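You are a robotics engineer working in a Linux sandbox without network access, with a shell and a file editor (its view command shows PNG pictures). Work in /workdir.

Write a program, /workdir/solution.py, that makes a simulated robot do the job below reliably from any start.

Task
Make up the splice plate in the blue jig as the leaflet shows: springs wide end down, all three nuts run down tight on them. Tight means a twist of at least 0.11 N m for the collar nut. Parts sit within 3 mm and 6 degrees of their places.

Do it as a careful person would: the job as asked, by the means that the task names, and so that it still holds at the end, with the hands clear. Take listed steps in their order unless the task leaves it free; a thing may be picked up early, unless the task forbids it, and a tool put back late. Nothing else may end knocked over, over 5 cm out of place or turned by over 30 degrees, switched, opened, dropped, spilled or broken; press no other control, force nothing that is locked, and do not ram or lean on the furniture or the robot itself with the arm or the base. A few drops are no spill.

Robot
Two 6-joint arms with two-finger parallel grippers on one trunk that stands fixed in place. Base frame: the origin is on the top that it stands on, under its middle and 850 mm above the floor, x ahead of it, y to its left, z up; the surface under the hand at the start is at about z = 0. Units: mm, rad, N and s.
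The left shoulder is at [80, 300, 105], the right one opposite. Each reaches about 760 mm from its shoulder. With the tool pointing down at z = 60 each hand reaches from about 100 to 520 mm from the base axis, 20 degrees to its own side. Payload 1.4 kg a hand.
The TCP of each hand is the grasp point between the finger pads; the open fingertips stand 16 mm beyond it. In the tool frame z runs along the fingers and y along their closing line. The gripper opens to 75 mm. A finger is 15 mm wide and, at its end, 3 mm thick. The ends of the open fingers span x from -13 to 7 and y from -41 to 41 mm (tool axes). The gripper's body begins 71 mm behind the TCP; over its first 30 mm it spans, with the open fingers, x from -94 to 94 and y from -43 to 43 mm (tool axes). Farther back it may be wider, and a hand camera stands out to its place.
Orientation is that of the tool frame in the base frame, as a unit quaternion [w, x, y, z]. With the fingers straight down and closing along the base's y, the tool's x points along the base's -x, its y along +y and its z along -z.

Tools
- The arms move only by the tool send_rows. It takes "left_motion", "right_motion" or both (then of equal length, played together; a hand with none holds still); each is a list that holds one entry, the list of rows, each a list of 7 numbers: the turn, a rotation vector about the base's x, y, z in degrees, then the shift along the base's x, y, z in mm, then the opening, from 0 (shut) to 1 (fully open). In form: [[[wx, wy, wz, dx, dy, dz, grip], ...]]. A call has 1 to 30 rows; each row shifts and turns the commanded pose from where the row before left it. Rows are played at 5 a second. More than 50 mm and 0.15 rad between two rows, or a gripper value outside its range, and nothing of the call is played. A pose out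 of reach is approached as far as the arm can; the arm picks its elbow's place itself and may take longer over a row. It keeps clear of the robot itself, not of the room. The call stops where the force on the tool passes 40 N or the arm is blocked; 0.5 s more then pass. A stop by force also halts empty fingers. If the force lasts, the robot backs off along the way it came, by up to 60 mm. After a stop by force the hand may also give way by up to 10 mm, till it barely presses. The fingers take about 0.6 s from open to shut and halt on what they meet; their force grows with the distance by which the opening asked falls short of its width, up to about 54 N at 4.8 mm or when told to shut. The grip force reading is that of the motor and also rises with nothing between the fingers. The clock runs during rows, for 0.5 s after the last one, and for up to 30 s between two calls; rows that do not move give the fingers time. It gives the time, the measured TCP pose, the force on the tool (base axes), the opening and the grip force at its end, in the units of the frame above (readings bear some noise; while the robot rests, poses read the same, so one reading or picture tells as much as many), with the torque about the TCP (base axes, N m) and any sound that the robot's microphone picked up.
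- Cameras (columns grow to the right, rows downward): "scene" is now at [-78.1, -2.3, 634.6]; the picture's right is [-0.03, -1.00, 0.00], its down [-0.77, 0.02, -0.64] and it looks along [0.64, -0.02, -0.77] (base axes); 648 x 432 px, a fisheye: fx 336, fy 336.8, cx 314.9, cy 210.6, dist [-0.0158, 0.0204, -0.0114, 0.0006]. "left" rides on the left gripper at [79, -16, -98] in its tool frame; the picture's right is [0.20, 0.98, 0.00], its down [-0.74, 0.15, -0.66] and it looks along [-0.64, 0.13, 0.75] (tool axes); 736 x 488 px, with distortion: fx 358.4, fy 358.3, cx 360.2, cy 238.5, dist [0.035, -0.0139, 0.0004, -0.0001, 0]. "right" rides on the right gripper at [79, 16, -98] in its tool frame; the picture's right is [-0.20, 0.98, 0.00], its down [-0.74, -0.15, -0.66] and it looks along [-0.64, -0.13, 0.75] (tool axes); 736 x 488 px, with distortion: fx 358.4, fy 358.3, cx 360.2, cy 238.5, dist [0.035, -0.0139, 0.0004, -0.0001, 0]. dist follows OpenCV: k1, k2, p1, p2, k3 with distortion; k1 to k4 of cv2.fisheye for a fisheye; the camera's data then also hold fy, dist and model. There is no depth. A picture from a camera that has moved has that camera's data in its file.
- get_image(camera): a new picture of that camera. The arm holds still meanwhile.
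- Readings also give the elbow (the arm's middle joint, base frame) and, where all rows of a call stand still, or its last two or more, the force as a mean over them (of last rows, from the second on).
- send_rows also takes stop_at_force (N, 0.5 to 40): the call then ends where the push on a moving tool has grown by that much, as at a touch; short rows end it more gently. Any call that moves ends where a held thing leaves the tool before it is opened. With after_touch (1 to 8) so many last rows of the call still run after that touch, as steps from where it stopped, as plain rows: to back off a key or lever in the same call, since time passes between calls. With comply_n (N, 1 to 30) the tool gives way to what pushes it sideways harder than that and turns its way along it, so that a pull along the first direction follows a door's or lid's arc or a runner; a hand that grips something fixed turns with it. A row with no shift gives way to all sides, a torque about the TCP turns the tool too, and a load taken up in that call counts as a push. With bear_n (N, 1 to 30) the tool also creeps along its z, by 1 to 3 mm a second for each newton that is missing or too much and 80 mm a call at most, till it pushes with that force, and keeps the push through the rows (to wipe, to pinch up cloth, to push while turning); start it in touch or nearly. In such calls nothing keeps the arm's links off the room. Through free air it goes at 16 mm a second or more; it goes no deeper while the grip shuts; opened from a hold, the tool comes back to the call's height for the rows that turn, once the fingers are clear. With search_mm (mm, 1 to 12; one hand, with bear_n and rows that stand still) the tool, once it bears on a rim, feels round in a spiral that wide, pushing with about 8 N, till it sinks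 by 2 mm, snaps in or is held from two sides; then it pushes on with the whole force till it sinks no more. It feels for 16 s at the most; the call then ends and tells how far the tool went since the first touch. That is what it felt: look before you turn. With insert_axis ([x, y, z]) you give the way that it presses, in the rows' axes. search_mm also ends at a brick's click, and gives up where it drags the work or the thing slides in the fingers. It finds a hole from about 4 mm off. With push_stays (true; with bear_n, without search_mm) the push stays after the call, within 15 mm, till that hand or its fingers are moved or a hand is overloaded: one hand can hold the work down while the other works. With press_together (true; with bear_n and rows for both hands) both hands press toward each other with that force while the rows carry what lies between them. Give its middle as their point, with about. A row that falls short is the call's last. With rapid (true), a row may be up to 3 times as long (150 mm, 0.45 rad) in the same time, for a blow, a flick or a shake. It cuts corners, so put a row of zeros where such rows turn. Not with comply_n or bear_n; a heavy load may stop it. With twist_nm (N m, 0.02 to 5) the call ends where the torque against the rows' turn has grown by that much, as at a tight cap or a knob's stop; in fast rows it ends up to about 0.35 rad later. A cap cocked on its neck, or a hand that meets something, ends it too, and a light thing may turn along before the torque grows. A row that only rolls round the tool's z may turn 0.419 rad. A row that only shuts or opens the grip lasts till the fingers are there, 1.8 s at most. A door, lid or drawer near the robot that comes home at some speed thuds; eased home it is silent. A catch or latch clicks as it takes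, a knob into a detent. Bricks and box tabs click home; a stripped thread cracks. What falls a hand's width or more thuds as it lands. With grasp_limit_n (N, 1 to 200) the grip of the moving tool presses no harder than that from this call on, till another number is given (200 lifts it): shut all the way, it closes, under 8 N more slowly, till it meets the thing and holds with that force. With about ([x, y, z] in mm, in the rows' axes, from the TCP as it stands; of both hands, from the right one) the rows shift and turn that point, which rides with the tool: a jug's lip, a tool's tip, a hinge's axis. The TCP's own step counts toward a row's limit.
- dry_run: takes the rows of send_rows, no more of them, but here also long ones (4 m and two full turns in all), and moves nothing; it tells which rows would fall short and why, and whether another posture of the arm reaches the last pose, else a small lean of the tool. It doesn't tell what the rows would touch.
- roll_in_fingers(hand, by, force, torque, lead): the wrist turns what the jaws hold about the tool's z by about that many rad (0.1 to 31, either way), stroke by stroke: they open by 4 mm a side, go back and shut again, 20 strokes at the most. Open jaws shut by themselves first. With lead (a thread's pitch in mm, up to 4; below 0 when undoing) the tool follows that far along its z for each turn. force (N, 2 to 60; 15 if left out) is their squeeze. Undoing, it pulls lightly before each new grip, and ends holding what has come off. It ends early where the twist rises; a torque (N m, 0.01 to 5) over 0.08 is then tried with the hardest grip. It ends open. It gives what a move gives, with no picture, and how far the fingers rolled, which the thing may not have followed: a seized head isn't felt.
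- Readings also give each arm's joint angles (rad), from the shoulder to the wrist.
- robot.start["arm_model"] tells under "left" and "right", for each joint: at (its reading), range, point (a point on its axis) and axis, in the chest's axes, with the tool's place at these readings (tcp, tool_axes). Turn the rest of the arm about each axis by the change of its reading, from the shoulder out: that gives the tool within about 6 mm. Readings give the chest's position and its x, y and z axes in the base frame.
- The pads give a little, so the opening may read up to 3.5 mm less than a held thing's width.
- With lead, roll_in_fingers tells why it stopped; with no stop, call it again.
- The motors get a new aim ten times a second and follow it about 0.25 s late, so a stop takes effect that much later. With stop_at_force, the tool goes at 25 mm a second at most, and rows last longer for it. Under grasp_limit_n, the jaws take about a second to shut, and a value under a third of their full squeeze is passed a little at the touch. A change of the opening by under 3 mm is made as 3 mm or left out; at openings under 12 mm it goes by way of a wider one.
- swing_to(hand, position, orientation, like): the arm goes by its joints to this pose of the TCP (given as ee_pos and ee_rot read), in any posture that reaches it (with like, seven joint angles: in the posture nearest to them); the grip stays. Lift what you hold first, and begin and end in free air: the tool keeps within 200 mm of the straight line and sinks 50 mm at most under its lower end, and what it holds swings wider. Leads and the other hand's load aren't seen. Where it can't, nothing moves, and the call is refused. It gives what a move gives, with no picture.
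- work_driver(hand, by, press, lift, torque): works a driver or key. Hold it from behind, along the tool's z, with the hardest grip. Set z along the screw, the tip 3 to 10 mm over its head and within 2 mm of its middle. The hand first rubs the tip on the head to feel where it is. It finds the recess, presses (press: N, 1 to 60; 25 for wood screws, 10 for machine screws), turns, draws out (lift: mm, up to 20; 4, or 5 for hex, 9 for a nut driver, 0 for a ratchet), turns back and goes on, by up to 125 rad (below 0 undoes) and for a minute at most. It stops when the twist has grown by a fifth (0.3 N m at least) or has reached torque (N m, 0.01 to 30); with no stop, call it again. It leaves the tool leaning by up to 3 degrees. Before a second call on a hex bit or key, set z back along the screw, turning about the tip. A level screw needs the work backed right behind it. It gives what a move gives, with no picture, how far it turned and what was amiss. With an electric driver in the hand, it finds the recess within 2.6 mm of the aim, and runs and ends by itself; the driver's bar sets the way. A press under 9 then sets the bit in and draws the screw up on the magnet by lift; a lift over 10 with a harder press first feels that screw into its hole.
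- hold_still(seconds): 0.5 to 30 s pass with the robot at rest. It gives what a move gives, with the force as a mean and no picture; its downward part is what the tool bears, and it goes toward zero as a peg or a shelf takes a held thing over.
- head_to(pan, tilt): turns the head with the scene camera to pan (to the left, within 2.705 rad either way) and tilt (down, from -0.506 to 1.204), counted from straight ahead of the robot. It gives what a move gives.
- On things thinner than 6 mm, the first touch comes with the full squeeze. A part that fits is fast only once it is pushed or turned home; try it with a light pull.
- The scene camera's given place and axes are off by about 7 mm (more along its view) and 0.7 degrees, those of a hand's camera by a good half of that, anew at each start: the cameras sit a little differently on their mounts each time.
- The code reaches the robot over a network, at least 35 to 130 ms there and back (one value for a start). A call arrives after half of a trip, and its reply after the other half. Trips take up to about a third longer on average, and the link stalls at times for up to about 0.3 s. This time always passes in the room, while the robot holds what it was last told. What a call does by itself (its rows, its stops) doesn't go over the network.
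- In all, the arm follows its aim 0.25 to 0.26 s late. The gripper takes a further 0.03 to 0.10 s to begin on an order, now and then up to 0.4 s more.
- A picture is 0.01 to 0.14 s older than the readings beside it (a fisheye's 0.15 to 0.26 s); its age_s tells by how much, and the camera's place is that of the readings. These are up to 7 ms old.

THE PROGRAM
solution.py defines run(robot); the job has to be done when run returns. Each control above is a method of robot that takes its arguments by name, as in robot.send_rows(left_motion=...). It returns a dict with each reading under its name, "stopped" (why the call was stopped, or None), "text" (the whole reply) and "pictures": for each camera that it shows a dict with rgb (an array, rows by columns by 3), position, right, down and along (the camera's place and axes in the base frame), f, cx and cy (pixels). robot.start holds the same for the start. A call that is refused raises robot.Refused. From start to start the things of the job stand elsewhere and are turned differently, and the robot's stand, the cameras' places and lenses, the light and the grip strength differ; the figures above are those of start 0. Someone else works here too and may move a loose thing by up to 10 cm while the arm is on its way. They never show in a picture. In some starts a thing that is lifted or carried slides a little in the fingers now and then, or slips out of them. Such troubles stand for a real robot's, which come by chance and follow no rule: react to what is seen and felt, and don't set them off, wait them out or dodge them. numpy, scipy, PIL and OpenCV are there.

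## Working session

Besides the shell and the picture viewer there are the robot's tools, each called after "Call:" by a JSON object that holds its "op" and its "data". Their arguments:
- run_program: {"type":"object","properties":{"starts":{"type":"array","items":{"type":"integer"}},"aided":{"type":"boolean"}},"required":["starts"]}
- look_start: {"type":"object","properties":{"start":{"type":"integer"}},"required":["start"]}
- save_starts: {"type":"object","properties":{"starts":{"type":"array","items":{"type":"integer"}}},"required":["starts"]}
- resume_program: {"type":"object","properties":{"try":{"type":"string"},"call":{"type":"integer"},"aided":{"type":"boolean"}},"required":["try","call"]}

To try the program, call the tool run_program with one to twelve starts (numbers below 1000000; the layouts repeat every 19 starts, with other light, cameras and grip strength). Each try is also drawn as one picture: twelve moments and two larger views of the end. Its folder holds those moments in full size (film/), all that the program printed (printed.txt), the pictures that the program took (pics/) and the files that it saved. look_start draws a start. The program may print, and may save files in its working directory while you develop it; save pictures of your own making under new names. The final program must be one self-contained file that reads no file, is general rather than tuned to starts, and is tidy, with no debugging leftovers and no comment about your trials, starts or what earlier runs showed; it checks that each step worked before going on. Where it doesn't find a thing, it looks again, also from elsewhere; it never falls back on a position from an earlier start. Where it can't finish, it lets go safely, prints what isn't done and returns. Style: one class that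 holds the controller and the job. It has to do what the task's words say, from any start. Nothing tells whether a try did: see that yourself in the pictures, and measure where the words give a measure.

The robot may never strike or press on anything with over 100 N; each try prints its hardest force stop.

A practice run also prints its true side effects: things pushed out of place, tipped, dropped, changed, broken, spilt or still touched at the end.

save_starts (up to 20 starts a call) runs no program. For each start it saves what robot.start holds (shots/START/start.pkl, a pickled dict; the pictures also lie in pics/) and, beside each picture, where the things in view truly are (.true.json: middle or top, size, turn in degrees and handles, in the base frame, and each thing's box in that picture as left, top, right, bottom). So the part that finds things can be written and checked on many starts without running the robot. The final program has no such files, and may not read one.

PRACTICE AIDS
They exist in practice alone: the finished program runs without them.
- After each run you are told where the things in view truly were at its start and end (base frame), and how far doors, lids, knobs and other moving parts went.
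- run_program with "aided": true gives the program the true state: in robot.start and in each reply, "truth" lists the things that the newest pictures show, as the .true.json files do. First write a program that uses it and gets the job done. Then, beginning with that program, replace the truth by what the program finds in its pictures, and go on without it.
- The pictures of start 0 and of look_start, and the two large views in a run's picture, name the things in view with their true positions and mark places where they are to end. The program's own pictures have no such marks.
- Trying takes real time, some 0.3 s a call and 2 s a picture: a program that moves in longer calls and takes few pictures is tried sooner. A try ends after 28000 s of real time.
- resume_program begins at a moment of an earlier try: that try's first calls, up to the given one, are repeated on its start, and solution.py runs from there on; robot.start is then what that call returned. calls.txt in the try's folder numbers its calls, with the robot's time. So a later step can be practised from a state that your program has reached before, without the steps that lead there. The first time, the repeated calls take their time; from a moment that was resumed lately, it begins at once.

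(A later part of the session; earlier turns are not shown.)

Call:
{"op": "run_program", "data": {"starts": [38,39,40,41,43,44,46,49,51,54,55,56], "aided": true}}

```text
start 38: the program ran to its end; ended at 627 s after 432 calls; force stops 0; side effects: none; picture: runs/014_start38/film.png
truly, at the start (base frame, mm): splice plate middle [280.0, 393.0, 27.0], turned -90.0 degrees; bare bolt middle [224.0, 330.0, 38.0], turned 135.0 degrees; dished washer middle [280.0, -155.0, 23.0], turned -90.0 degrees; cone spring middle [344.0, -168.0, 23.0], turned -151.0 degrees; dished washer middle [280.0, -220.0, 23.0], turned -90.0 degrees; cone spring middle [369.0, -224.0, 23.0], turned 128.0 degrees; bare bolt middle [210.0, 212.0, 38.0], turned 118.0 degrees; dished washer middle [280.0, -285.0, 23.0], turned -90.0 degrees; cone spring middle [350.0, -285.0, 23.0], turned -90.0 degrees; collar nut middle [315.0, -95.0, 19.0], turned 154.0 degrees; collar nut middle [420.0, -220.0, 19.0], turned -90.0 degrees; collar nut middle [232.0, -313.0, 19.0], turned 175.0 degrees; bolt jig middle [280.0, 100.0, 24.0], turned -90.0 degrees; green kit board middle [375.0, 100.0, 12.0], turned -90.0 degrees; leaflet middle [473.0, 100.0, 145.0], turned -90.0 degrees; short bracket middle [470.0, -580.0, 6.0], turned -20.0 degrees
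truly, at the end (base frame, mm): splice plate middle [280.0, 103.0, 40.0], turned 90.0 degrees; bare bolt middle [280.0, 100.0, 52.0], turned 91.0 degrees; dished washer middle [282.0, 201.0, 44.0], turned 58.0 degrees; cone spring middle [344.0, -168.0, 23.0], turned -151.0 degrees; bare bolt middle [280.0, 200.0, 52.0], turned 90.0 degrees; dished washer middle [278.0, 100.0, 45.0], turned 64.0 degrees; cone spring middle [369.0, -224.0, 23.0], turned 128.0 degrees; bare bolt middle [280.0, 0.0, 52.0], turned 89.0 degrees; dished washer middle [280.0, -285.0, 23.0], turned -90.0 degrees; cone spring middle [350.0, -285.0, 23.0], turned -90.0 degrees; collar nut middle [315.0, -95.0, 19.0], turned 154.0 degrees; collar nut middle [420.0, -220.0, 19.0], turned -90.0 degrees; collar nut middle [232.0, -313.0, 19.0], turned 175.0 degrees; ring spanner middle [246.0, -553.0, 4.0], turned -78.0 degrees; marker pen middle [330.0, -540.0, 9.0], turned -65.0 degrees; short bracket middle [470.0, -580.0, 6.0], turned -20.0 degrees
truly, parts that move: flange nut turns from 0 (shut) to 3703 (open) degrees: -0 at the start, -0 to -0 on the way, 0 at the end; sprung washer slides from 0 (shut) to 18 (open) mm: -0 at the start, -0 to -0 on the way, -0 at the end
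Stopped, as the washer is no longer where it was seen.
Not fitted: 2 x washer, 3 x spring, 3 x nut

start 39: the program ran to its end; ended at 839 s after 432 calls; force stops 0; side effects: none; picture: runs/014_start39/film.png
truly, at the start (base frame, mm): splice plate middle [280.0, 393.0, 27.0], turned -90.0 degrees; bare bolt middle [468.0, 552.0, 6.0], turned -67.0 degrees; dished washer middle [280.0, -155.0, 23.0], turned -90.0 degrees; cone spring middle [181.0, -119.0, 23.0], turned -15.0 degrees; bare bolt middle [457.0, 360.0, 38.0], turned 21.0 degrees; dished washer middle [280.0, -220.0, 23.0], turned -90.0 degrees; cone spring middle [471.0, -175.0, 23.0], turned -115.0 degrees; bare bolt middle [351.0, 60.0, 38.0], turned -85.0 degrees; dished washer middle [280.0, -285.0, 23.0], turned -90.0 degrees; cone spring middle [395.0, -339.0, 17.0], turned 67.0 degrees; collar nut middle [303.0, -100.0, 19.0], turned 51.0 degrees; collar nut middle [490.0, -252.0, 19.0], turned 103.0 degrees; collar nut middle [473.0, -341.0, 7.0], turned 61.0 degrees; bolt jig middle [280.0, 100.0, 24.0], turned -90.0 degrees; green kit board middle [375.0, 100.0, 12.0], turned -90.0 degrees; leaflet middle [473.0, 100.0, 145.0], turned -90.0 degrees
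truly, at the end (base frame, mm): splice plate middle [279.0, 393.0, 27.0], turned -89.0 degrees; bare bolt middle [466.0, 461.0, 18.0], turned 42.0 degrees; dished washer middle [280.0, -155.0, 23.0], turned -90.0 degrees; cone spring middle [181.0, -119.0, 23.0], turned -15.0 degrees; bare bolt middle [469.0, 459.0, 30.0], turned 44.0 degrees; dished washer middle [280.0, -220.0, 23.0], turned -90.0 degrees; cone spring middle [471.0, -175.0, 23.0], turned -115.0 degrees; bare bolt middle [280.0, 200.0, 52.0], turned -92.0 degrees; dished washer middle [280.0, -285.0, 23.0], turned -90.0 degrees; cone spring middle [395.0, -339.0, 17.0], turned 67.0 degrees; collar nut middle [303.0, -100.0, 19.0], turned 51.0 degrees; collar nut middle [490.0, -252.0, 19.0], turned 103.0 degrees; collar nut middle [473.0, -341.0, 7.0], turned 61.0 degrees; ring spanner middle [246.0, -553.0, 4.0], turned -78.0 degrees; marker pen middle [330.0, -540.0, 9.0], turned -65.0 degrees; short bracket middle [470.0, -580.0, 6.0], turned -20.0 degrees
truly, parts that move: flange nut turns from 0 (shut) to 3703 (open) degrees: 0 at the start, 0 to 0 on the way, 0 at the end; sprung washer slides from 0 (shut) to 18 (open) mm: -0 at the start, -0 to 8 on the way, -0 at the end; flange nut turns from 0 (shut) to 3703 (open) degrees: -0 at the start, -0 to -0 on the way, -0 at the end; flange nut turns from 0 (shut) to 3703 (open) degrees: 0 at the start, 0 to 0 on the way, 0 at the end; flange nut turns from 0 (shut) to 2051 (open) degrees: 0 at the start, 0 to 0 on the way, 0 at the end
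Stopped, as the bolt is no longer where it was seen.
Not fitted: 2 x bolt, 1 x plate, 3 x washer, 3 x spring, 3 x nut

start 40: the program ran to its end; ended at 590 s after 388 calls; force stops 0; side effects: none; picture: runs/014_start40/film.png
truly, at the start (base frame, mm): splice plate middle [280.0, 293.0, 27.0], turned -90.0 degrees; bare bolt middle [469.0, 313.0, 38.0], turned 123.0 degrees; dished washer middle [280.0, -255.0, 23.0], turned -90.0 degrees; cone spring middle [190.0, -5.0, 23.0], turned -144.0 degrees; bare bolt middle [505.0, 266.0, 38.0], turned -145.0 degrees; dished washer middle [280.0, -320.0, 23.0], turned -90.0 degrees; cone spring middle [350.0, -320.0, 23.0], turned -90.0 degrees; bare bolt middle [222.0, 162.0, 38.0], turned 77.0 degrees; dished washer middle [280.0, -385.0, 23.0], turned -90.0 degrees; cone spring middle [388.0, -435.0, 18.0], turned 71.0 degrees; collar nut middle [212.0, -121.0, 19.0], turned 11.0 degrees; collar nut middle [420.0, -320.0, 19.0], turned -90.0 degrees; slotted rail middle [645.0, 392.0, 50.0], turned -89.0 degrees; slotted rail middle [650.0, -191.0, 50.0], turned -90.0 degrees; sprung washer middle [649.0, 152.0, 111.0], slid to 8.0 (shut 0.0, open 18.0); hammer bolt middle [649.0, 152.0, 115.0], turned -89.0 degrees
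truly, at the end (base frame, mm): splice plate middle [280.0, -4.0, 40.0], turned 90.0 degrees; bare bolt middle [279.0, 99.0, 52.0], turned 90.0 degrees; dished washer middle [277.0, 99.0, 44.0], turned -120.0 degrees; cone spring middle [190.0, -5.0, 23.0], turned -144.0 degrees; bare bolt middle [280.0, -1.0, 52.0], turned -90.0 degrees; dished washer middle [280.0, -320.0, 23.0], turned -90.0 degrees; cone spring middle [350.0, -320.0, 23.0], turned -90.0 degrees; bare bolt middle [280.0, -101.0, 52.0], turned 90.0 degrees; dished washer middle [280.0, -385.0, 23.0], turned -90.0 degrees; cone spring middle [388.0, -435.0, 18.0], turned 71.0 degrees; collar nut middle [212.0, -121.0, 19.0], turned 11.0 degrees; collar nut middle [420.0, -320.0, 19.0], turned -90.0 degrees; collar nut middle [510.0, -409.0, 19.0], turned 13.0 degrees; ring spanner middle [246.0, -653.0, 4.0], turned -78.0 degrees; marker pen middle [330.0, -640.0, 9.0], turned -65.0 degrees; short bracket middle [470.0, -680.0, 6.0], turned -20.0 degrees
truly, parts that move: sprung washer slides from 0 (shut) to 18 (open) mm: 8 at the start, -0 to 8 on the way, -0 at the end; flange nut turns from 0 (shut) to 3703 (open) degrees: -0 at the start, -0 to -0 on the way, 0 at the end; flange nut turns from 0 (shut) to 3703 (open) degrees: -0 at the start, -0 to -0 on the way, -0 at the end; flange nut turns from 0 (shut) to 3703 (open) degrees: -0 at the start, -0 to -0 on the way, -0 at the end; flange nut turns from 0 (shut) to 3703 (open) degrees: 0 at the start, 0 to 0 on the way, 0 at the end; flange nut turns from 0 (shut) to 3703 (open) degrees: 0 at the start, 0 to 0 on the way, 0 at the end; flange nut turns from 0 (shut) to 2051 (open) degrees: 0 at the start, 0 to 0 on the way, 0 at the end
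Stopped, as the washer is no longer where it was seen.
Not fitted: 3 x washer, 3 x spring, 3 x nut

start 41: the program ran to its end; ended at 8033 s after 3282 calls; force stops 0; side effects: none; picture: runs/014_start41/film.png
truly, at the start (base frame, mm): splice plate middle [280.0, 393.0, 27.0], turned -90.0 degrees; bare bolt middle [210.0, 448.0, 38.0], turned -105.0 degrees; dished washer middle [280.0, -155.0, 23.0], turned -90.0 degrees; cone spring middle [342.0, -147.0, 23.0], turned -95.0 degrees; bare bolt middle [461.0, 408.0, 38.0], turned 69.0 degrees; dished washer middle [280.0, -220.0, 23.0], turned -90.0 degrees; cone spring middle [350.0, -220.0, 23.0], turned -90.0 degrees; bare bolt middle [402.0, 543.0, 26.0], turned 59.0 degrees; dished washer middle [280.0, -285.0, 23.0], turned -90.0 degrees; cone spring middle [485.0, -238.0, 23.0], turned -94.0 degrees; collar nut middle [320.0, -65.0, 19.0], turned -23.0 degrees; collar nut middle [405.0, -233.0, 19.0], turned 146.0 degrees; collar nut middle [420.0, -285.0, 19.0], turned -90.0 degrees; bolt jig middle [280.0, 100.0, 24.0], turned -90.0 degrees; green kit board middle [375.0, 100.0, 12.0], turned -90.0 degrees; leaflet middle [473.0, 100.0, 145.0], turned -90.0 degrees
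truly, at the end (base frame, mm): splice plate middle [281.0, 97.0, 40.0], turned 90.0 degrees; bare bolt middle [280.0, 99.0, 52.0], turned -90.0 degrees; dished washer middle [296.0, 236.0, 27.0], turned 62.0 degrees; cone spring middle [342.0, -147.0, 23.0], turned -95.0 degrees; bare bolt middle [280.0, -2.0, 52.0], turned 90.0 degrees; dished washer middle [281.0, 200.0, 44.0], turned -30.0 degrees; cone spring middle [350.0, -220.0, 23.0], turned -90.0 degrees; bare bolt middle [280.0, 198.0, 52.0], turned 90.0 degrees; dished washer middle [279.0, 100.0, 44.0], turned 47.0 degrees; cone spring middle [485.0, -238.0, 23.0], turned -94.0 degrees; collar nut middle [320.0, -65.0, 19.0], turned -23.0 degrees; collar nut middle [405.0, -233.0, 19.0], turned 146.0 degrees; collar nut middle [420.0, -285.0, 19.0], turned -90.0 degrees; ring spanner middle [246.0, -553.0, 4.0], turned -78.0 degrees; marker pen middle [330.0, -540.0, 9.0], turned -65.0 degrees; short bracket middle [470.0, -580.0, 6.0], turned -20.0 degrees
truly, parts that move: sprung washer slides from 0 (shut) to 18 (open) mm: -0 at the start, -0 to 8 on the way, -0 at the end; flange nut turns from 0 (shut) to 3703 (open) degrees: 0 at the start, 0 to 0 on the way, 0 at the end; flange nut turns from 0 (shut) to 2051 (open) degrees: 0 at the start, 0 to 0 on the way, 0 at the end; flange nut turns from 0 (shut) to 3703 (open) degrees: 0 at the start, 0 to 0 on the way, 0 at the end; flange nut turns from 0 (shut) to 3703 (open) degrees: -0 at the start, -0 to -0 on the way, -0 at the end; flange nut turns from 0 (shut) to 3703 (open) degrees: 0 at the start, 0 to 0 on the way, 0 at the end; flange nut turns from 0 (shut) to 3703 (open) degrees: -0 at the start, -0 to -0 on the way, -0 at the end
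Stopped, as the washer is no longer where it was seen.
Not fitted: 1 x washer, 3 x spring, 3 x nut

start 43: the program ran to its end; ended at 1230 s after 471 calls; force stops 0; side effects: none; picture: runs/014_start43/film.png
truly, at the start (base frame, mm): splice plate middle [280.0, 793.0, 27.0], turned -90.0 degrees; bare bolt middle [441.0, 827.0, 38.0], turned -27.0 degrees; dished washer middle [280.0, 245.0, 23.0], turned -90.0 degrees; cone spring middle [344.0, 233.0, 23.0], turned -175.0 degrees; bare bolt middle [224.0, 701.0, 38.0], turned 150.0 degrees; dished washer middle [280.0, 180.0, 23.0], turned -90.0 degrees; cone spring middle [350.0, 180.0, 23.0], turned -90.0 degrees; bare bolt middle [223.0, 837.0, 38.0], turned -112.0 degrees; dished washer middle [280.0, 115.0, 23.0], turned -90.0 degrees; cone spring middle [360.0, 86.0, 23.0], turned -31.0 degrees; collar nut middle [235.0, 296.0, 19.0], turned -148.0 degrees; collar nut middle [420.0, 180.0, 19.0], turned -90.0 degrees; collar nut middle [216.0, 62.0, 7.0], turned 142.0 degrees; sprung washer middle [438.0, -365.0, 111.0], slid to 11.0 (shut 0.0, open 18.0); flange nut middle [338.0, -365.0, 126.0], turned to 0.0 degrees (shut 0.0, open 1438.0); sprung washer middle [338.0, -365.0, 111.0], slid to 11.0 (shut 0.0, open 18.0)
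truly, at the end (base frame, mm): splice plate middle [280.0, 793.0, 27.0], turned -90.0 degrees; bare bolt middle [426.0, 862.0, 18.0], turned 9.0 degrees; dished washer middle [280.0, 245.0, 23.0], turned -90.0 degrees; cone spring middle [344.0, 233.0, 23.0], turned -175.0 degrees; bare bolt middle [280.0, 500.0, 52.0], turned 90.0 degrees; dished washer middle [280.0, 180.0, 23.0], turned -90.0 degrees; cone spring middle [350.0, 180.0, 23.0], turned -90.0 degrees; bare bolt middle [280.0, 600.0, 52.0], turned 89.0 degrees; dished washer middle [280.0, 115.0, 23.0], turned -90.0 degrees; cone spring middle [360.0, 86.0, 23.0], turned -31.0 degrees; collar nut middle [235.0, 296.0, 19.0], turned -148.0 degrees; collar nut middle [420.0, 180.0, 19.0], turned -90.0 degrees; collar nut middle [216.0, 62.0, 7.0], turned 142.0 degrees; flange nut middle [338.0, -365.0, 126.0], turned to 0.0 degrees (shut 0.0, open 1438.0); sprung washer middle [338.0, -365.0, 111.0], slid to 11.0 (shut 0.0, open 18.0); hammer bolt middle [338.0, -365.0, 112.0], turned -90.0 degrees
truly, parts that move: sprung washer slides from 0 (shut) to 18 (open) mm: 11 at the start, 11 to 11 on the way, 11 at the end; flange nut turns from 0 (shut) to 1438 (open) degrees: 0 at the start, 0 to 0 on the way, 0 at the end; flange nut turns from 0 (shut) to 1438 (open) degrees: 0 at the start, 0 to 0 on the way, 0 at the end; flange nut turns from 0 (shut) to 1438 (open) degrees: 0 at the start, 0 to 0 on the way, 0 at the end
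Stopped, as the bolt cannot be gripped where it lies.
Not fitted: 1 x bolt, 1 x plate, 3 x washer, 3 x spring, 3 x nut

start 44: the program ran to its end; ended at 1512 s after 973 calls; force stops 0; side effects: none; picture: runs/014_start44/film.png
truly, at the start (base frame, mm): splice plate middle [230.0, 443.0, 27.0], turned -90.0 degrees; bare bolt middle [394.0, 469.0, 38.0], turned 60.0 degrees; dished washer middle [230.0, -105.0, 23.0], turned -90.0 degrees; cone spring middle [300.0, -105.0, 23.0], turned -90.0 degrees; dished washer middle [230.0, -170.0, 23.0], turned -90.0 degrees; cone spring middle [300.0, -170.0, 23.0], turned -90.0 degrees; bare bolt middle [370.0, 392.0, 38.0], turned 47.0 degrees; dished washer middle [230.0, -235.0, 23.0], turned -90.0 degrees; cone spring middle [407.0, -299.0, 11.0], turned -26.0 degrees; collar nut middle [152.0, 11.0, 19.0], turned -168.0 degrees; collar nut middle [288.0, -213.0, 19.0], turned 2.0 degrees; collar nut middle [468.0, -214.0, 19.0], turned 129.0 degrees; leaflet middle [423.0, 150.0, 145.0], turned -90.0 degrees; green kit board middle [325.0, 150.0, 12.0], turned -90.0 degrees; bolt jig middle [230.0, 150.0, 24.0], turned -90.0 degrees; short bracket middle [420.0, -530.0, 6.0], turned -20.0 degrees
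truly, at the end (base frame, mm): splice plate middle [230.0, 148.0, 40.0], turned 90.0 degrees; bare bolt middle [230.0, 249.0, 52.0], turned 88.0 degrees; dished washer middle [231.0, 251.0, 44.0], turned -122.0 degrees; cone spring middle [230.0, 250.0, 57.0], turned -20.0 degrees; bare bolt middle [230.0, 49.0, 52.0], turned -92.0 degrees; dished washer middle [231.0, 150.0, 44.0], turned 45.0 degrees; cone spring middle [230.0, 149.0, 57.0], turned 34.0 degrees; bare bolt middle [230.0, 149.0, 52.0], turned 88.0 degrees; dished washer middle [231.0, 49.0, 44.0], turned -45.0 degrees; cone spring middle [229.0, 49.0, 57.0], turned -27.0 degrees; collar nut middle [230.0, 249.0, 74.0], turned -93.0 degrees; collar nut middle [230.0, 149.0, 74.0], turned -21.0 degrees; collar nut middle [230.0, 49.0, 74.0], turned -136.0 degrees; ring spanner middle [196.0, -503.0, 4.0], turned -78.0 degrees; marker pen middle [280.0, -490.0, 9.0], turned -65.0 degrees; short bracket middle [420.0, -530.0, 6.0], turned -20.0 degrees
truly, parts that move: flange nut turns from 0 (shut) to 3703 (open) degrees: -0 at the start, -0 to -0 on the way, 0 at the end; flange nut turns from 0 (shut) to 1438 (open) degrees: 0 at the start, 0 to 0 on the way, 0 at the end; flange nut turns from 0 (shut) to 2051 (open) degrees: 0 at the start, 0 to 0 on the way, 0 at the end
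The splice plate is made up and its three nuts are tight.

start 46: the program ran to its end; ended at 1807 s after 1140 calls; force stops 0; side effects: none; picture: runs/014_start46/film.png
truly, at the start (base frame, mm): splice plate middle [230.0, 393.0, 27.0], turned -90.0 degrees; bare bolt middle [425.0, 500.0, 38.0], turned -14.0 degrees; dished washer middle [230.0, -155.0, 23.0], turned -90.0 degrees; cone spring middle [300.0, -155.0, 23.0], turned -90.0 degrees; bare bolt middle [386.0, 386.0, 38.0], turned 116.0 degrees; dished washer middle [230.0, -220.0, 23.0], turned -90.0 degrees; cone spring middle [401.0, -218.0, 23.0], turned 52.0 degrees; bare bolt middle [393.0, 446.0, 38.0], turned -69.0 degrees; dished washer middle [230.0, -285.0, 23.0], turned -90.0 degrees; cone spring middle [429.0, -290.0, 23.0], turned 160.0 degrees; collar nut middle [347.0, -169.0, 19.0], turned 158.0 degrees; collar nut middle [348.0, -233.0, 19.0], turned -52.0 degrees; collar nut middle [368.0, -335.0, 13.0], turned 174.0 degrees; leaflet middle [423.0, 100.0, 145.0], turned -90.0 degrees; green kit board middle [325.0, 100.0, 12.0], turned -90.0 degrees; bolt jig middle [230.0, 100.0, 24.0], turned -90.0 degrees
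truly, at the end (base frame, mm): splice plate middle [230.0, 102.0, 40.0], turned 90.0 degrees; dished washer middle [229.0, 201.0, 44.0], turned 46.0 degrees; cone spring middle [229.0, 200.0, 57.0], turned 58.0 degrees; dished washer middle [231.0, 102.0, 44.0], turned -136.0 degrees; dished washer middle [231.0, 0.0, 44.0], turned -54.0 degrees; collar nut middle [230.0, 200.0, 74.0], turned -22.0 degrees; collar nut middle [230.0, 0.0, 74.0], turned 160.0 degrees; collar nut middle [230.0, 100.0, 74.0], turned 39.0 degrees; ring spanner middle [196.0, -553.0, 4.0], turned -78.0 degrees; marker pen middle [280.0, -540.0, 9.0], turned -65.0 degrees; short bracket middle [420.0, -580.0, 6.0], turned -20.0 degrees; bolt jig middle [230.0, 100.0, 24.0], turned -90.0 degrees; rail offcut middle [288.0, -765.0, 50.0], turned -180.0 degrees; green kit board middle [325.0, 100.0, 12.0], turned -90.0 degrees; leaflet middle [423.0, 100.0, 145.0], turned -90.0 degrees; long bracket middle [338.0, -781.0, 66.0], turned -180.0 degrees
truly, parts that move: flange nut turns from 0 (shut) to 3703 (open) degrees: -0 at the start, -0 to -0 on the way, 0 at the end; sprung washer slides from 0 (shut) to 18 (open) mm: -0 at the start, -0 to 8 on the way, -0 at the end; flange nut turns from 0 (shut) to 3703 (open) degrees: -0 at the start, -0 to -0 on the way, -0 at the end; flange nut turns from 0 (shut) to 3703 (open) degrees: 0 at the start, 0 to 0 on the way, 0 at the end
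The splice plate is made up and its three nuts are tight.

start 49: the program ran to its end; ended at 1851 s after 1251 calls; force stops 0; side effects: none; picture: runs/014_start49/film.png
truly, at the start (base frame, mm): splice plate middle [280.0, 443.0, 27.0], turned -90.0 degrees; bare bolt middle [211.0, 371.0, 38.0], turned -57.0 degrees; dished washer middle [280.0, -105.0, 23.0], turned -90.0 degrees; cone spring middle [350.0, -105.0, 23.0], turned -90.0 degrees; dished washer middle [280.0, -170.0, 23.0], turned -90.0 degrees; cone spring middle [350.0, -170.0, 23.0], turned -90.0 degrees; bare bolt middle [444.0, 628.0, 6.0], turned -3.0 degrees; dished washer middle [280.0, -235.0, 23.0], turned -90.0 degrees; cone spring middle [353.0, -254.0, 23.0], turned -25.0 degrees; collar nut middle [348.0, -51.0, 19.0], turned -71.0 degrees; collar nut middle [430.0, -169.0, 19.0], turned -113.0 degrees; collar nut middle [403.0, -310.0, 7.0], turned -155.0 degrees; bolt jig middle [280.0, 150.0, 24.0], turned -90.0 degrees; green kit board middle [375.0, 150.0, 12.0], turned -90.0 degrees; leaflet middle [473.0, 150.0, 145.0], turned -90.0 degrees; marker pen middle [330.0, -490.0, 9.0], turned -65.0 degrees
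truly, at the end (base frame, mm): splice plate middle [280.0, 146.0, 40.0], turned 90.0 degrees; dished washer middle [282.0, 248.0, 44.0], turned 51.0 degrees; cone spring middle [278.0, 250.0, 57.0], turned 23.0 degrees; dished washer middle [280.0, 148.0, 44.0], turned -30.0 degrees; cone spring middle [281.0, 150.0, 57.0], turned -33.0 degrees; bare bolt middle [280.0, 49.0, 52.0], turned -92.0 degrees; dished washer middle [279.0, 51.0, 44.0], turned -45.0 degrees; cone spring middle [280.0, 50.0, 57.0], turned 63.0 degrees; collar nut middle [280.0, 249.0, 74.0], turned -144.0 degrees; collar nut middle [280.0, 149.0, 74.0], turned 55.0 degrees; collar nut middle [280.0, 49.0, 74.0], turned 157.0 degrees; ring spanner middle [246.0, -503.0, 4.0], turned -78.0 degrees; marker pen middle [330.0, -490.0, 9.0], turned -65.0 degrees; short bracket middle [470.0, -530.0, 6.0], turned -20.0 degrees; bolt jig middle [280.0, 150.0, 24.0], turned -90.0 degrees; sprung washer middle [338.0, -715.0, 111.0], slid to 11.0 (shut 0.0, open 18.0)
truly, parts that move: flange nut turns from 0 (shut) to 3703 (open) degrees: 0 at the start, 0 to 0 on the way, 0 at the end; sprung washer slides from 0 (shut) to 18 (open) mm: -0 at the start, -0 to 11 on the way, 11 at the end; flange nut turns from 0 (shut) to 1438 (open) degrees: 0 at the start, 0 to 0 on the way, 0 at the end; flange nut turns from 0 (shut) to 3703 (open) degrees: -0 at the start, -0 to -0 on the way, -0 at the end; flange nut turns from 0 (shut) to 3703 (open) degrees: -0 at the start, -0 to -0 on the way, -0 at the end; flange nut turns from 0 (shut) to 2051 (open) degrees: 0 at the start, 0 to 0 on the way, 0 at the end
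The splice plate is made up and its three nuts are tight.

start 51: the program ran to its end; ended at 1056 s after 699 calls; force stops 0; side effects: none; picture: runs/014_start51/film.png
truly, at the start (base frame, mm): splice plate middle [230.0, 293.0, 27.0], turned -90.0 degrees; bare bolt middle [392.0, 466.0, 6.0], turned 5.0 degrees; dished washer middle [230.0, -255.0, 23.0], turned -90.0 degrees; cone spring middle [300.0, -255.0, 23.0], turned -90.0 degrees; dished washer middle [230.0, -320.0, 23.0], turned -90.0 degrees; cone spring middle [300.0, -320.0, 23.0], turned -90.0 degrees; bare bolt middle [442.0, 279.0, 38.0], turned -12.0 degrees; cone spring middle [300.0, -385.0, 23.0], turned -90.0 degrees; collar nut middle [347.0, -243.0, 19.0], turned -172.0 degrees; collar nut middle [407.0, -320.0, 19.0], turned -113.0 degrees; collar nut middle [384.0, -411.0, 19.0], turned -147.0 degrees; flange nut middle [597.0, 252.0, 129.0], turned to 0.0 degrees (shut 0.0, open 2051.0); sprung washer middle [597.0, 252.0, 111.0], slid to 8.0 (shut 0.0, open 18.0); hammer bolt middle [597.0, 252.0, 115.0], turned -89.0 degrees; slotted rail middle [595.0, 392.0, 50.0], turned -89.0 degrees; slotted rail middle [600.0, -191.0, 50.0], turned -90.0 degrees
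truly, at the end (base frame, mm): splice plate middle [230.0, -4.0, 40.0], turned 90.0 degrees; bare bolt middle [229.0, 99.0, 52.0], turned -90.0 degrees; dished washer middle [228.0, 99.0, 45.0], turned -61.0 degrees; cone spring middle [300.0, -255.0, 23.0], turned -90.0 degrees; bare bolt middle [230.0, -1.0, 52.0], turned 90.0 degrees; dished washer middle [232.0, -1.0, 44.0], turned -59.0 degrees; cone spring middle [300.0, -320.0, 23.0], turned -90.0 degrees; bare bolt middle [230.0, -101.0, 52.0], turned 90.0 degrees; dished washer middle [229.0, -103.0, 44.0], turned -15.0 degrees; cone spring middle [300.0, -385.0, 23.0], turned -90.0 degrees; collar nut middle [347.0, -243.0, 19.0], turned -172.0 degrees; collar nut middle [407.0, -320.0, 19.0], turned -113.0 degrees; collar nut middle [384.0, -411.0, 19.0], turned -147.0 degrees; hammer bolt middle [213.0, 647.0, 15.0], turned 27.0 degrees; marker pen middle [280.0, -640.0, 9.0], turned -65.0 degrees; ring spanner middle [196.0, -653.0, 4.0], turned -78.0 degrees
truly, parts that move: flange nut turns from 0 (shut) to 2051 (open) degrees: 0 at the start, 0 to 0 on the way, 0 at the end; sprung washer slides from 0 (shut) to 18 (open) mm: 8 at the start, -0 to 8 on the way, -0 at the end; flange nut turns from 0 (shut) to 3703 (open) degrees: 0 at the start, 0 to 0 on the way, 0 at the end; flange nut turns from 0 (shut) to 3703 (open) degrees: 0 at the start, 0 to 0 on the way, 0 at the end; flange nut turns from 0 (shut) to 3703 (open) degrees: -0 at the start, -0 to -0 on the way, -0 at the end; flange nut turns from 0 (shut) to 3703 (open) degrees: 0 at the start, 0 to 0 on the way, 0 at the end
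Stopped, as the washer is no longer where it was seen.
Not fitted: 1 x washer, 3 x spring, 3 x nut

start 54: the program ran to its end; ended at 1706 s after 1154 calls; force stops 0; side effects: none; picture: runs/014_start54/film.png
truly, at the start (base frame, mm): splice plate middle [280.0, 443.0, 27.0], turned -90.0 degrees; bare bolt middle [445.0, 401.0, 38.0], turned -2.0 degrees; dished washer middle [280.0, -105.0, 23.0], turned -90.0 degrees; cone spring middle [373.0, -99.0, 23.0], turned 87.0 degrees; bare bolt middle [222.0, 448.0, 38.0], turned -94.0 degrees; dished washer middle [280.0, -170.0, 23.0], turned -90.0 degrees; cone spring middle [350.0, -170.0, 23.0], turned -90.0 degrees; bare bolt middle [450.0, 499.0, 38.0], turned -50.0 degrees; dished washer middle [280.0, -235.0, 23.0], turned -90.0 degrees; cone spring middle [380.0, -289.0, 17.0], turned 177.0 degrees; collar nut middle [347.0, 114.0, 19.0], turned 155.0 degrees; collar nut middle [340.0, -222.0, 19.0], turned -20.0 degrees; collar nut middle [493.0, -284.0, 13.0], turned -150.0 degrees; bolt jig middle [280.0, 150.0, 24.0], turned -90.0 degrees; green kit board middle [375.0, 150.0, 12.0], turned -90.0 degrees; leaflet middle [473.0, 150.0, 145.0], turned -90.0 degrees
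truly, at the end (base frame, mm): splice plate middle [279.0, 147.0, 40.0], turned 90.0 degrees; bare bolt middle [280.0, 49.0, 52.0], turned -92.0 degrees; dished washer middle [280.0, 151.0, 44.0], turned -60.0 degrees; cone spring middle [280.0, 150.0, 57.0], turned 24.0 degrees; dished washer middle [281.0, 51.0, 44.0], turned -49.0 degrees; cone spring middle [279.0, 50.0, 57.0], turned 134.0 degrees; collar nut middle [280.0, 249.0, 74.0], turned -142.0 degrees; collar nut middle [280.0, 149.0, 74.0], turned 158.0 degrees; collar nut middle [280.0, 49.0, 74.0], turned 37.0 degrees; ring spanner middle [246.0, -503.0, 4.0], turned -78.0 degrees; marker pen middle [330.0, -490.0, 9.0], turned -65.0 degrees; bolt jig middle [280.0, 149.0, 24.0], turned -90.0 degrees; short bracket middle [470.0, -530.0, 6.0], turned -20.0 degrees; rail offcut middle [338.0, -715.0, 50.0], turned -180.0 degrees; green kit board middle [375.0, 150.0, 12.0], turned -90.0 degrees; flange nut middle [438.0, -715.0, 126.0], turned to 0.0 degrees (shut 0.0, open 1438.0)
truly, parts that move: sprung washer slides from 0 (shut) to 18 (open) mm: -0 at the start, -0 to -0 on the way, -0 at the end; flange nut turns from 0 (shut) to 3703 (open) degrees: 0 at the start, 0 to 0 on the way, 0 at the end; flange nut turns from 0 (shut) to 3703 (open) degrees: 0 at the start, 0 to 0 on the way, 0 at the end; flange nut turns from 0 (shut) to 3703 (open) degrees: -0 at the start, -0 to -0 on the way, -0 at the end; flange nut turns from 0 (shut) to 1438 (open) degrees: 0 at the start, 0 to 0 on the way, 0 at the end
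The splice plate is made up and its three nuts are tight.

start 55: the program ran to its end; ended at 2630 s after 800 calls; force stops 0; side effects: none; picture: runs/014_start55/film.png
truly, at the start (base frame, mm): splice plate middle [280.0, 393.0, 27.0], turned -90.0 degrees; bare bolt middle [181.0, 334.0, 38.0], turned 102.0 degrees; dished washer middle [280.0, -155.0, 23.0], turned -90.0 degrees; cone spring middle [214.0, -96.0, 23.0], turned 134.0 degrees; dished washer middle [280.0, -220.0, 23.0], turned -90.0 degrees; cone spring middle [349.0, -238.0, 23.0], turned -86.0 degrees; bare bolt middle [453.0, 512.0, 38.0], turned 128.0 degrees; dished washer middle [280.0, -285.0, 23.0], turned -90.0 degrees; cone spring middle [350.0, -285.0, 23.0], turned -90.0 degrees; collar nut middle [342.0, -93.0, 19.0], turned -166.0 degrees; collar nut middle [452.0, -218.0, 19.0], turned 23.0 degrees; collar nut middle [394.0, -314.0, 19.0], turned -101.0 degrees; bolt jig middle [280.0, 100.0, 24.0], turned -90.0 degrees; green kit board middle [375.0, 100.0, 12.0], turned -90.0 degrees; leaflet middle [473.0, 100.0, 145.0], turned -90.0 degrees; marker pen middle [330.0, -540.0, 9.0], turned -65.0 degrees
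truly, at the end (base frame, mm): splice plate middle [280.0, 393.0, 27.0], turned -90.0 degrees; bare bolt middle [280.0, 100.0, 52.0], turned 91.0 degrees; dished washer middle [280.0, -155.0, 23.0], turned -90.0 degrees; cone spring middle [214.0, -96.0, 23.0], turned 134.0 degrees; bare bolt middle [332.0, 97.0, 26.0], turned -77.0 degrees; dished washer middle [280.0, -220.0, 23.0], turned -90.0 degrees; cone spring middle [349.0, -238.0, 23.0], turned -86.0 degrees; bare bolt middle [280.0, 200.0, 52.0], turned 91.0 degrees; dished washer middle [280.0, -285.0, 23.0], turned -90.0 degrees; cone spring middle [350.0, -285.0, 23.0], turned -90.0 degrees; collar nut middle [342.0, -93.0, 19.0], turned -166.0 degrees; collar nut middle [452.0, -218.0, 19.0], turned 23.0 degrees; collar nut middle [394.0, -314.0, 19.0], turned -101.0 degrees; ring spanner middle [246.0, -553.0, 4.0], turned -78.0 degrees; marker pen middle [330.0, -540.0, 9.0], turned -65.0 degrees; flange nut middle [314.0, 641.0, 40.0], turned to 0.0 degrees (shut 0.0, open 3703.0)
truly, parts that move: flange nut turns from 0 (shut) to 3703 (open) degrees: -0 at the start, -0 to -0 on the way, -0 at the end; flange nut turns from 0 (shut) to 3703 (open) degrees: -0 at the start, -0 to -0 on the way, -0 at the end; flange nut turns from 0 (shut) to 3703 (open) degrees: 0 at the start, 0 to 0 on the way, 0 at the end; sprung washer slides from 0 (shut) to 18 (open) mm: -0 at the start, -0 to 8 on the way, 8 at the end; flange nut turns from 0 (shut) to 3703 (open) degrees: 0 at the start, 0 to 0 on the way, 0 at the end; flange nut turns from 0 (shut) to 2051 (open) degrees: 0 at the start, 0 to 0 on the way, 0 at the end; flange nut turns from 0 (shut) to 3703 (open) degrees: 0 at the start, 0 to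 0 on the way, 0 at the end
Stopped, as the bolt is no longer where it was seen.
Not fitted: 1 x bolt, 1 x plate, 3 x washer, 3 x spring, 3 x nut

start 56: the program ran to its end; ended at 3248 s after 1861 calls; force stops 0; side effects: none; picture: runs/014_start56/film.png
truly, at the start (base frame, mm): splice plate middle [280.0, 493.0, 27.0], turned -90.0 degrees; dished washer middle [280.0, -55.0, 23.0], turned -90.0 degrees; cone spring middle [363.0, -52.0, 23.0], turned -149.0 degrees; dished washer middle [280.0, -120.0, 23.0], turned -90.0 degrees; cone spring middle [353.0, -111.0, 23.0], turned 28.0 degrees; bare bolt middle [346.0, 159.0, 38.0], turned 46.0 degrees; dished washer middle [280.0, -185.0, 23.0], turned -90.0 degrees; cone spring middle [354.0, -238.0, 17.0], turned 97.0 degrees; collar nut middle [314.0, 27.0, 19.0], turned 127.0 degrees; collar nut middle [407.0, -131.0, 19.0], turned -73.0 degrees; collar nut middle [499.0, -260.0, 7.0], turned 86.0 degrees; bolt jig middle [280.0, 200.0, 24.0], turned -90.0 degrees; green kit board middle [375.0, 200.0, 12.0], turned -90.0 degrees; leaflet middle [473.0, 200.0, 145.0], turned -90.0 degrees; marker pen middle [330.0, -440.0, 9.0], turned -65.0 degrees; short bracket middle [470.0, -480.0, 6.0], turned -20.0 degrees
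truly, at the end (base frame, mm): splice plate middle [280.0, 196.0, 40.0], turned 90.0 degrees; dished washer middle [280.0, 299.0, 44.0], turned -120.0 degrees; cone spring middle [280.0, 301.0, 57.0], turned -62.0 degrees; bare bolt middle [280.0, 199.0, 52.0], turned -92.0 degrees; dished washer middle [281.0, 199.0, 44.0], turned 45.0 degrees; cone spring middle [281.0, 200.0, 57.0], turned 152.0 degrees; bare bolt middle [280.0, 99.0, 52.0], turned 88.0 degrees; dished washer middle [279.0, 101.0, 44.0], turned -138.0 degrees; cone spring middle [279.0, 100.0, 57.0], turned 58.0 degrees; collar nut middle [280.0, 299.0, 74.0], turned -134.0 degrees; collar nut middle [280.0, 199.0, 74.0], turned 98.0 degrees; collar nut middle [280.0, 99.0, 74.0], turned 160.0 degrees; ring spanner middle [246.0, -453.0, 4.0], turned -78.0 degrees; marker pen middle [330.0, -440.0, 9.0], turned -65.0 degrees; bolt jig middle [280.0, 200.0, 24.0], turned -90.0 degrees; short bracket middle [470.0, -480.0, 6.0], turned -20.0 degrees
truly, parts that move: flange nut turns from 0 (shut) to 1438 (open) degrees: 0 at the start, 0 to 0 on the way, 0 at the end; sprung washer slides from 0 (shut) to 18 (open) mm: 11 at the start, -0 to 11 on the way, -0 at the end; flange nut turns from 0 (shut) to 3703 (open) degrees: 0 at the start, 0 to 0 on the way, 0 at the end; flange nut turns from 0 (shut) to 2051 (open) degrees: 0 at the start, 0 to 0 on the way, 0 at the end; flange nut turns from 0 (shut) to 3703 (open) degrees: -0 at the start, -0 to -0 on the way, -0 at the end; flange nut turns from 0 (shut) to 3703 (open) degrees: 0 at the start, 0 to 0 on the way, 0 at the end
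The splice plate is made up and its three nuts are tight.
```

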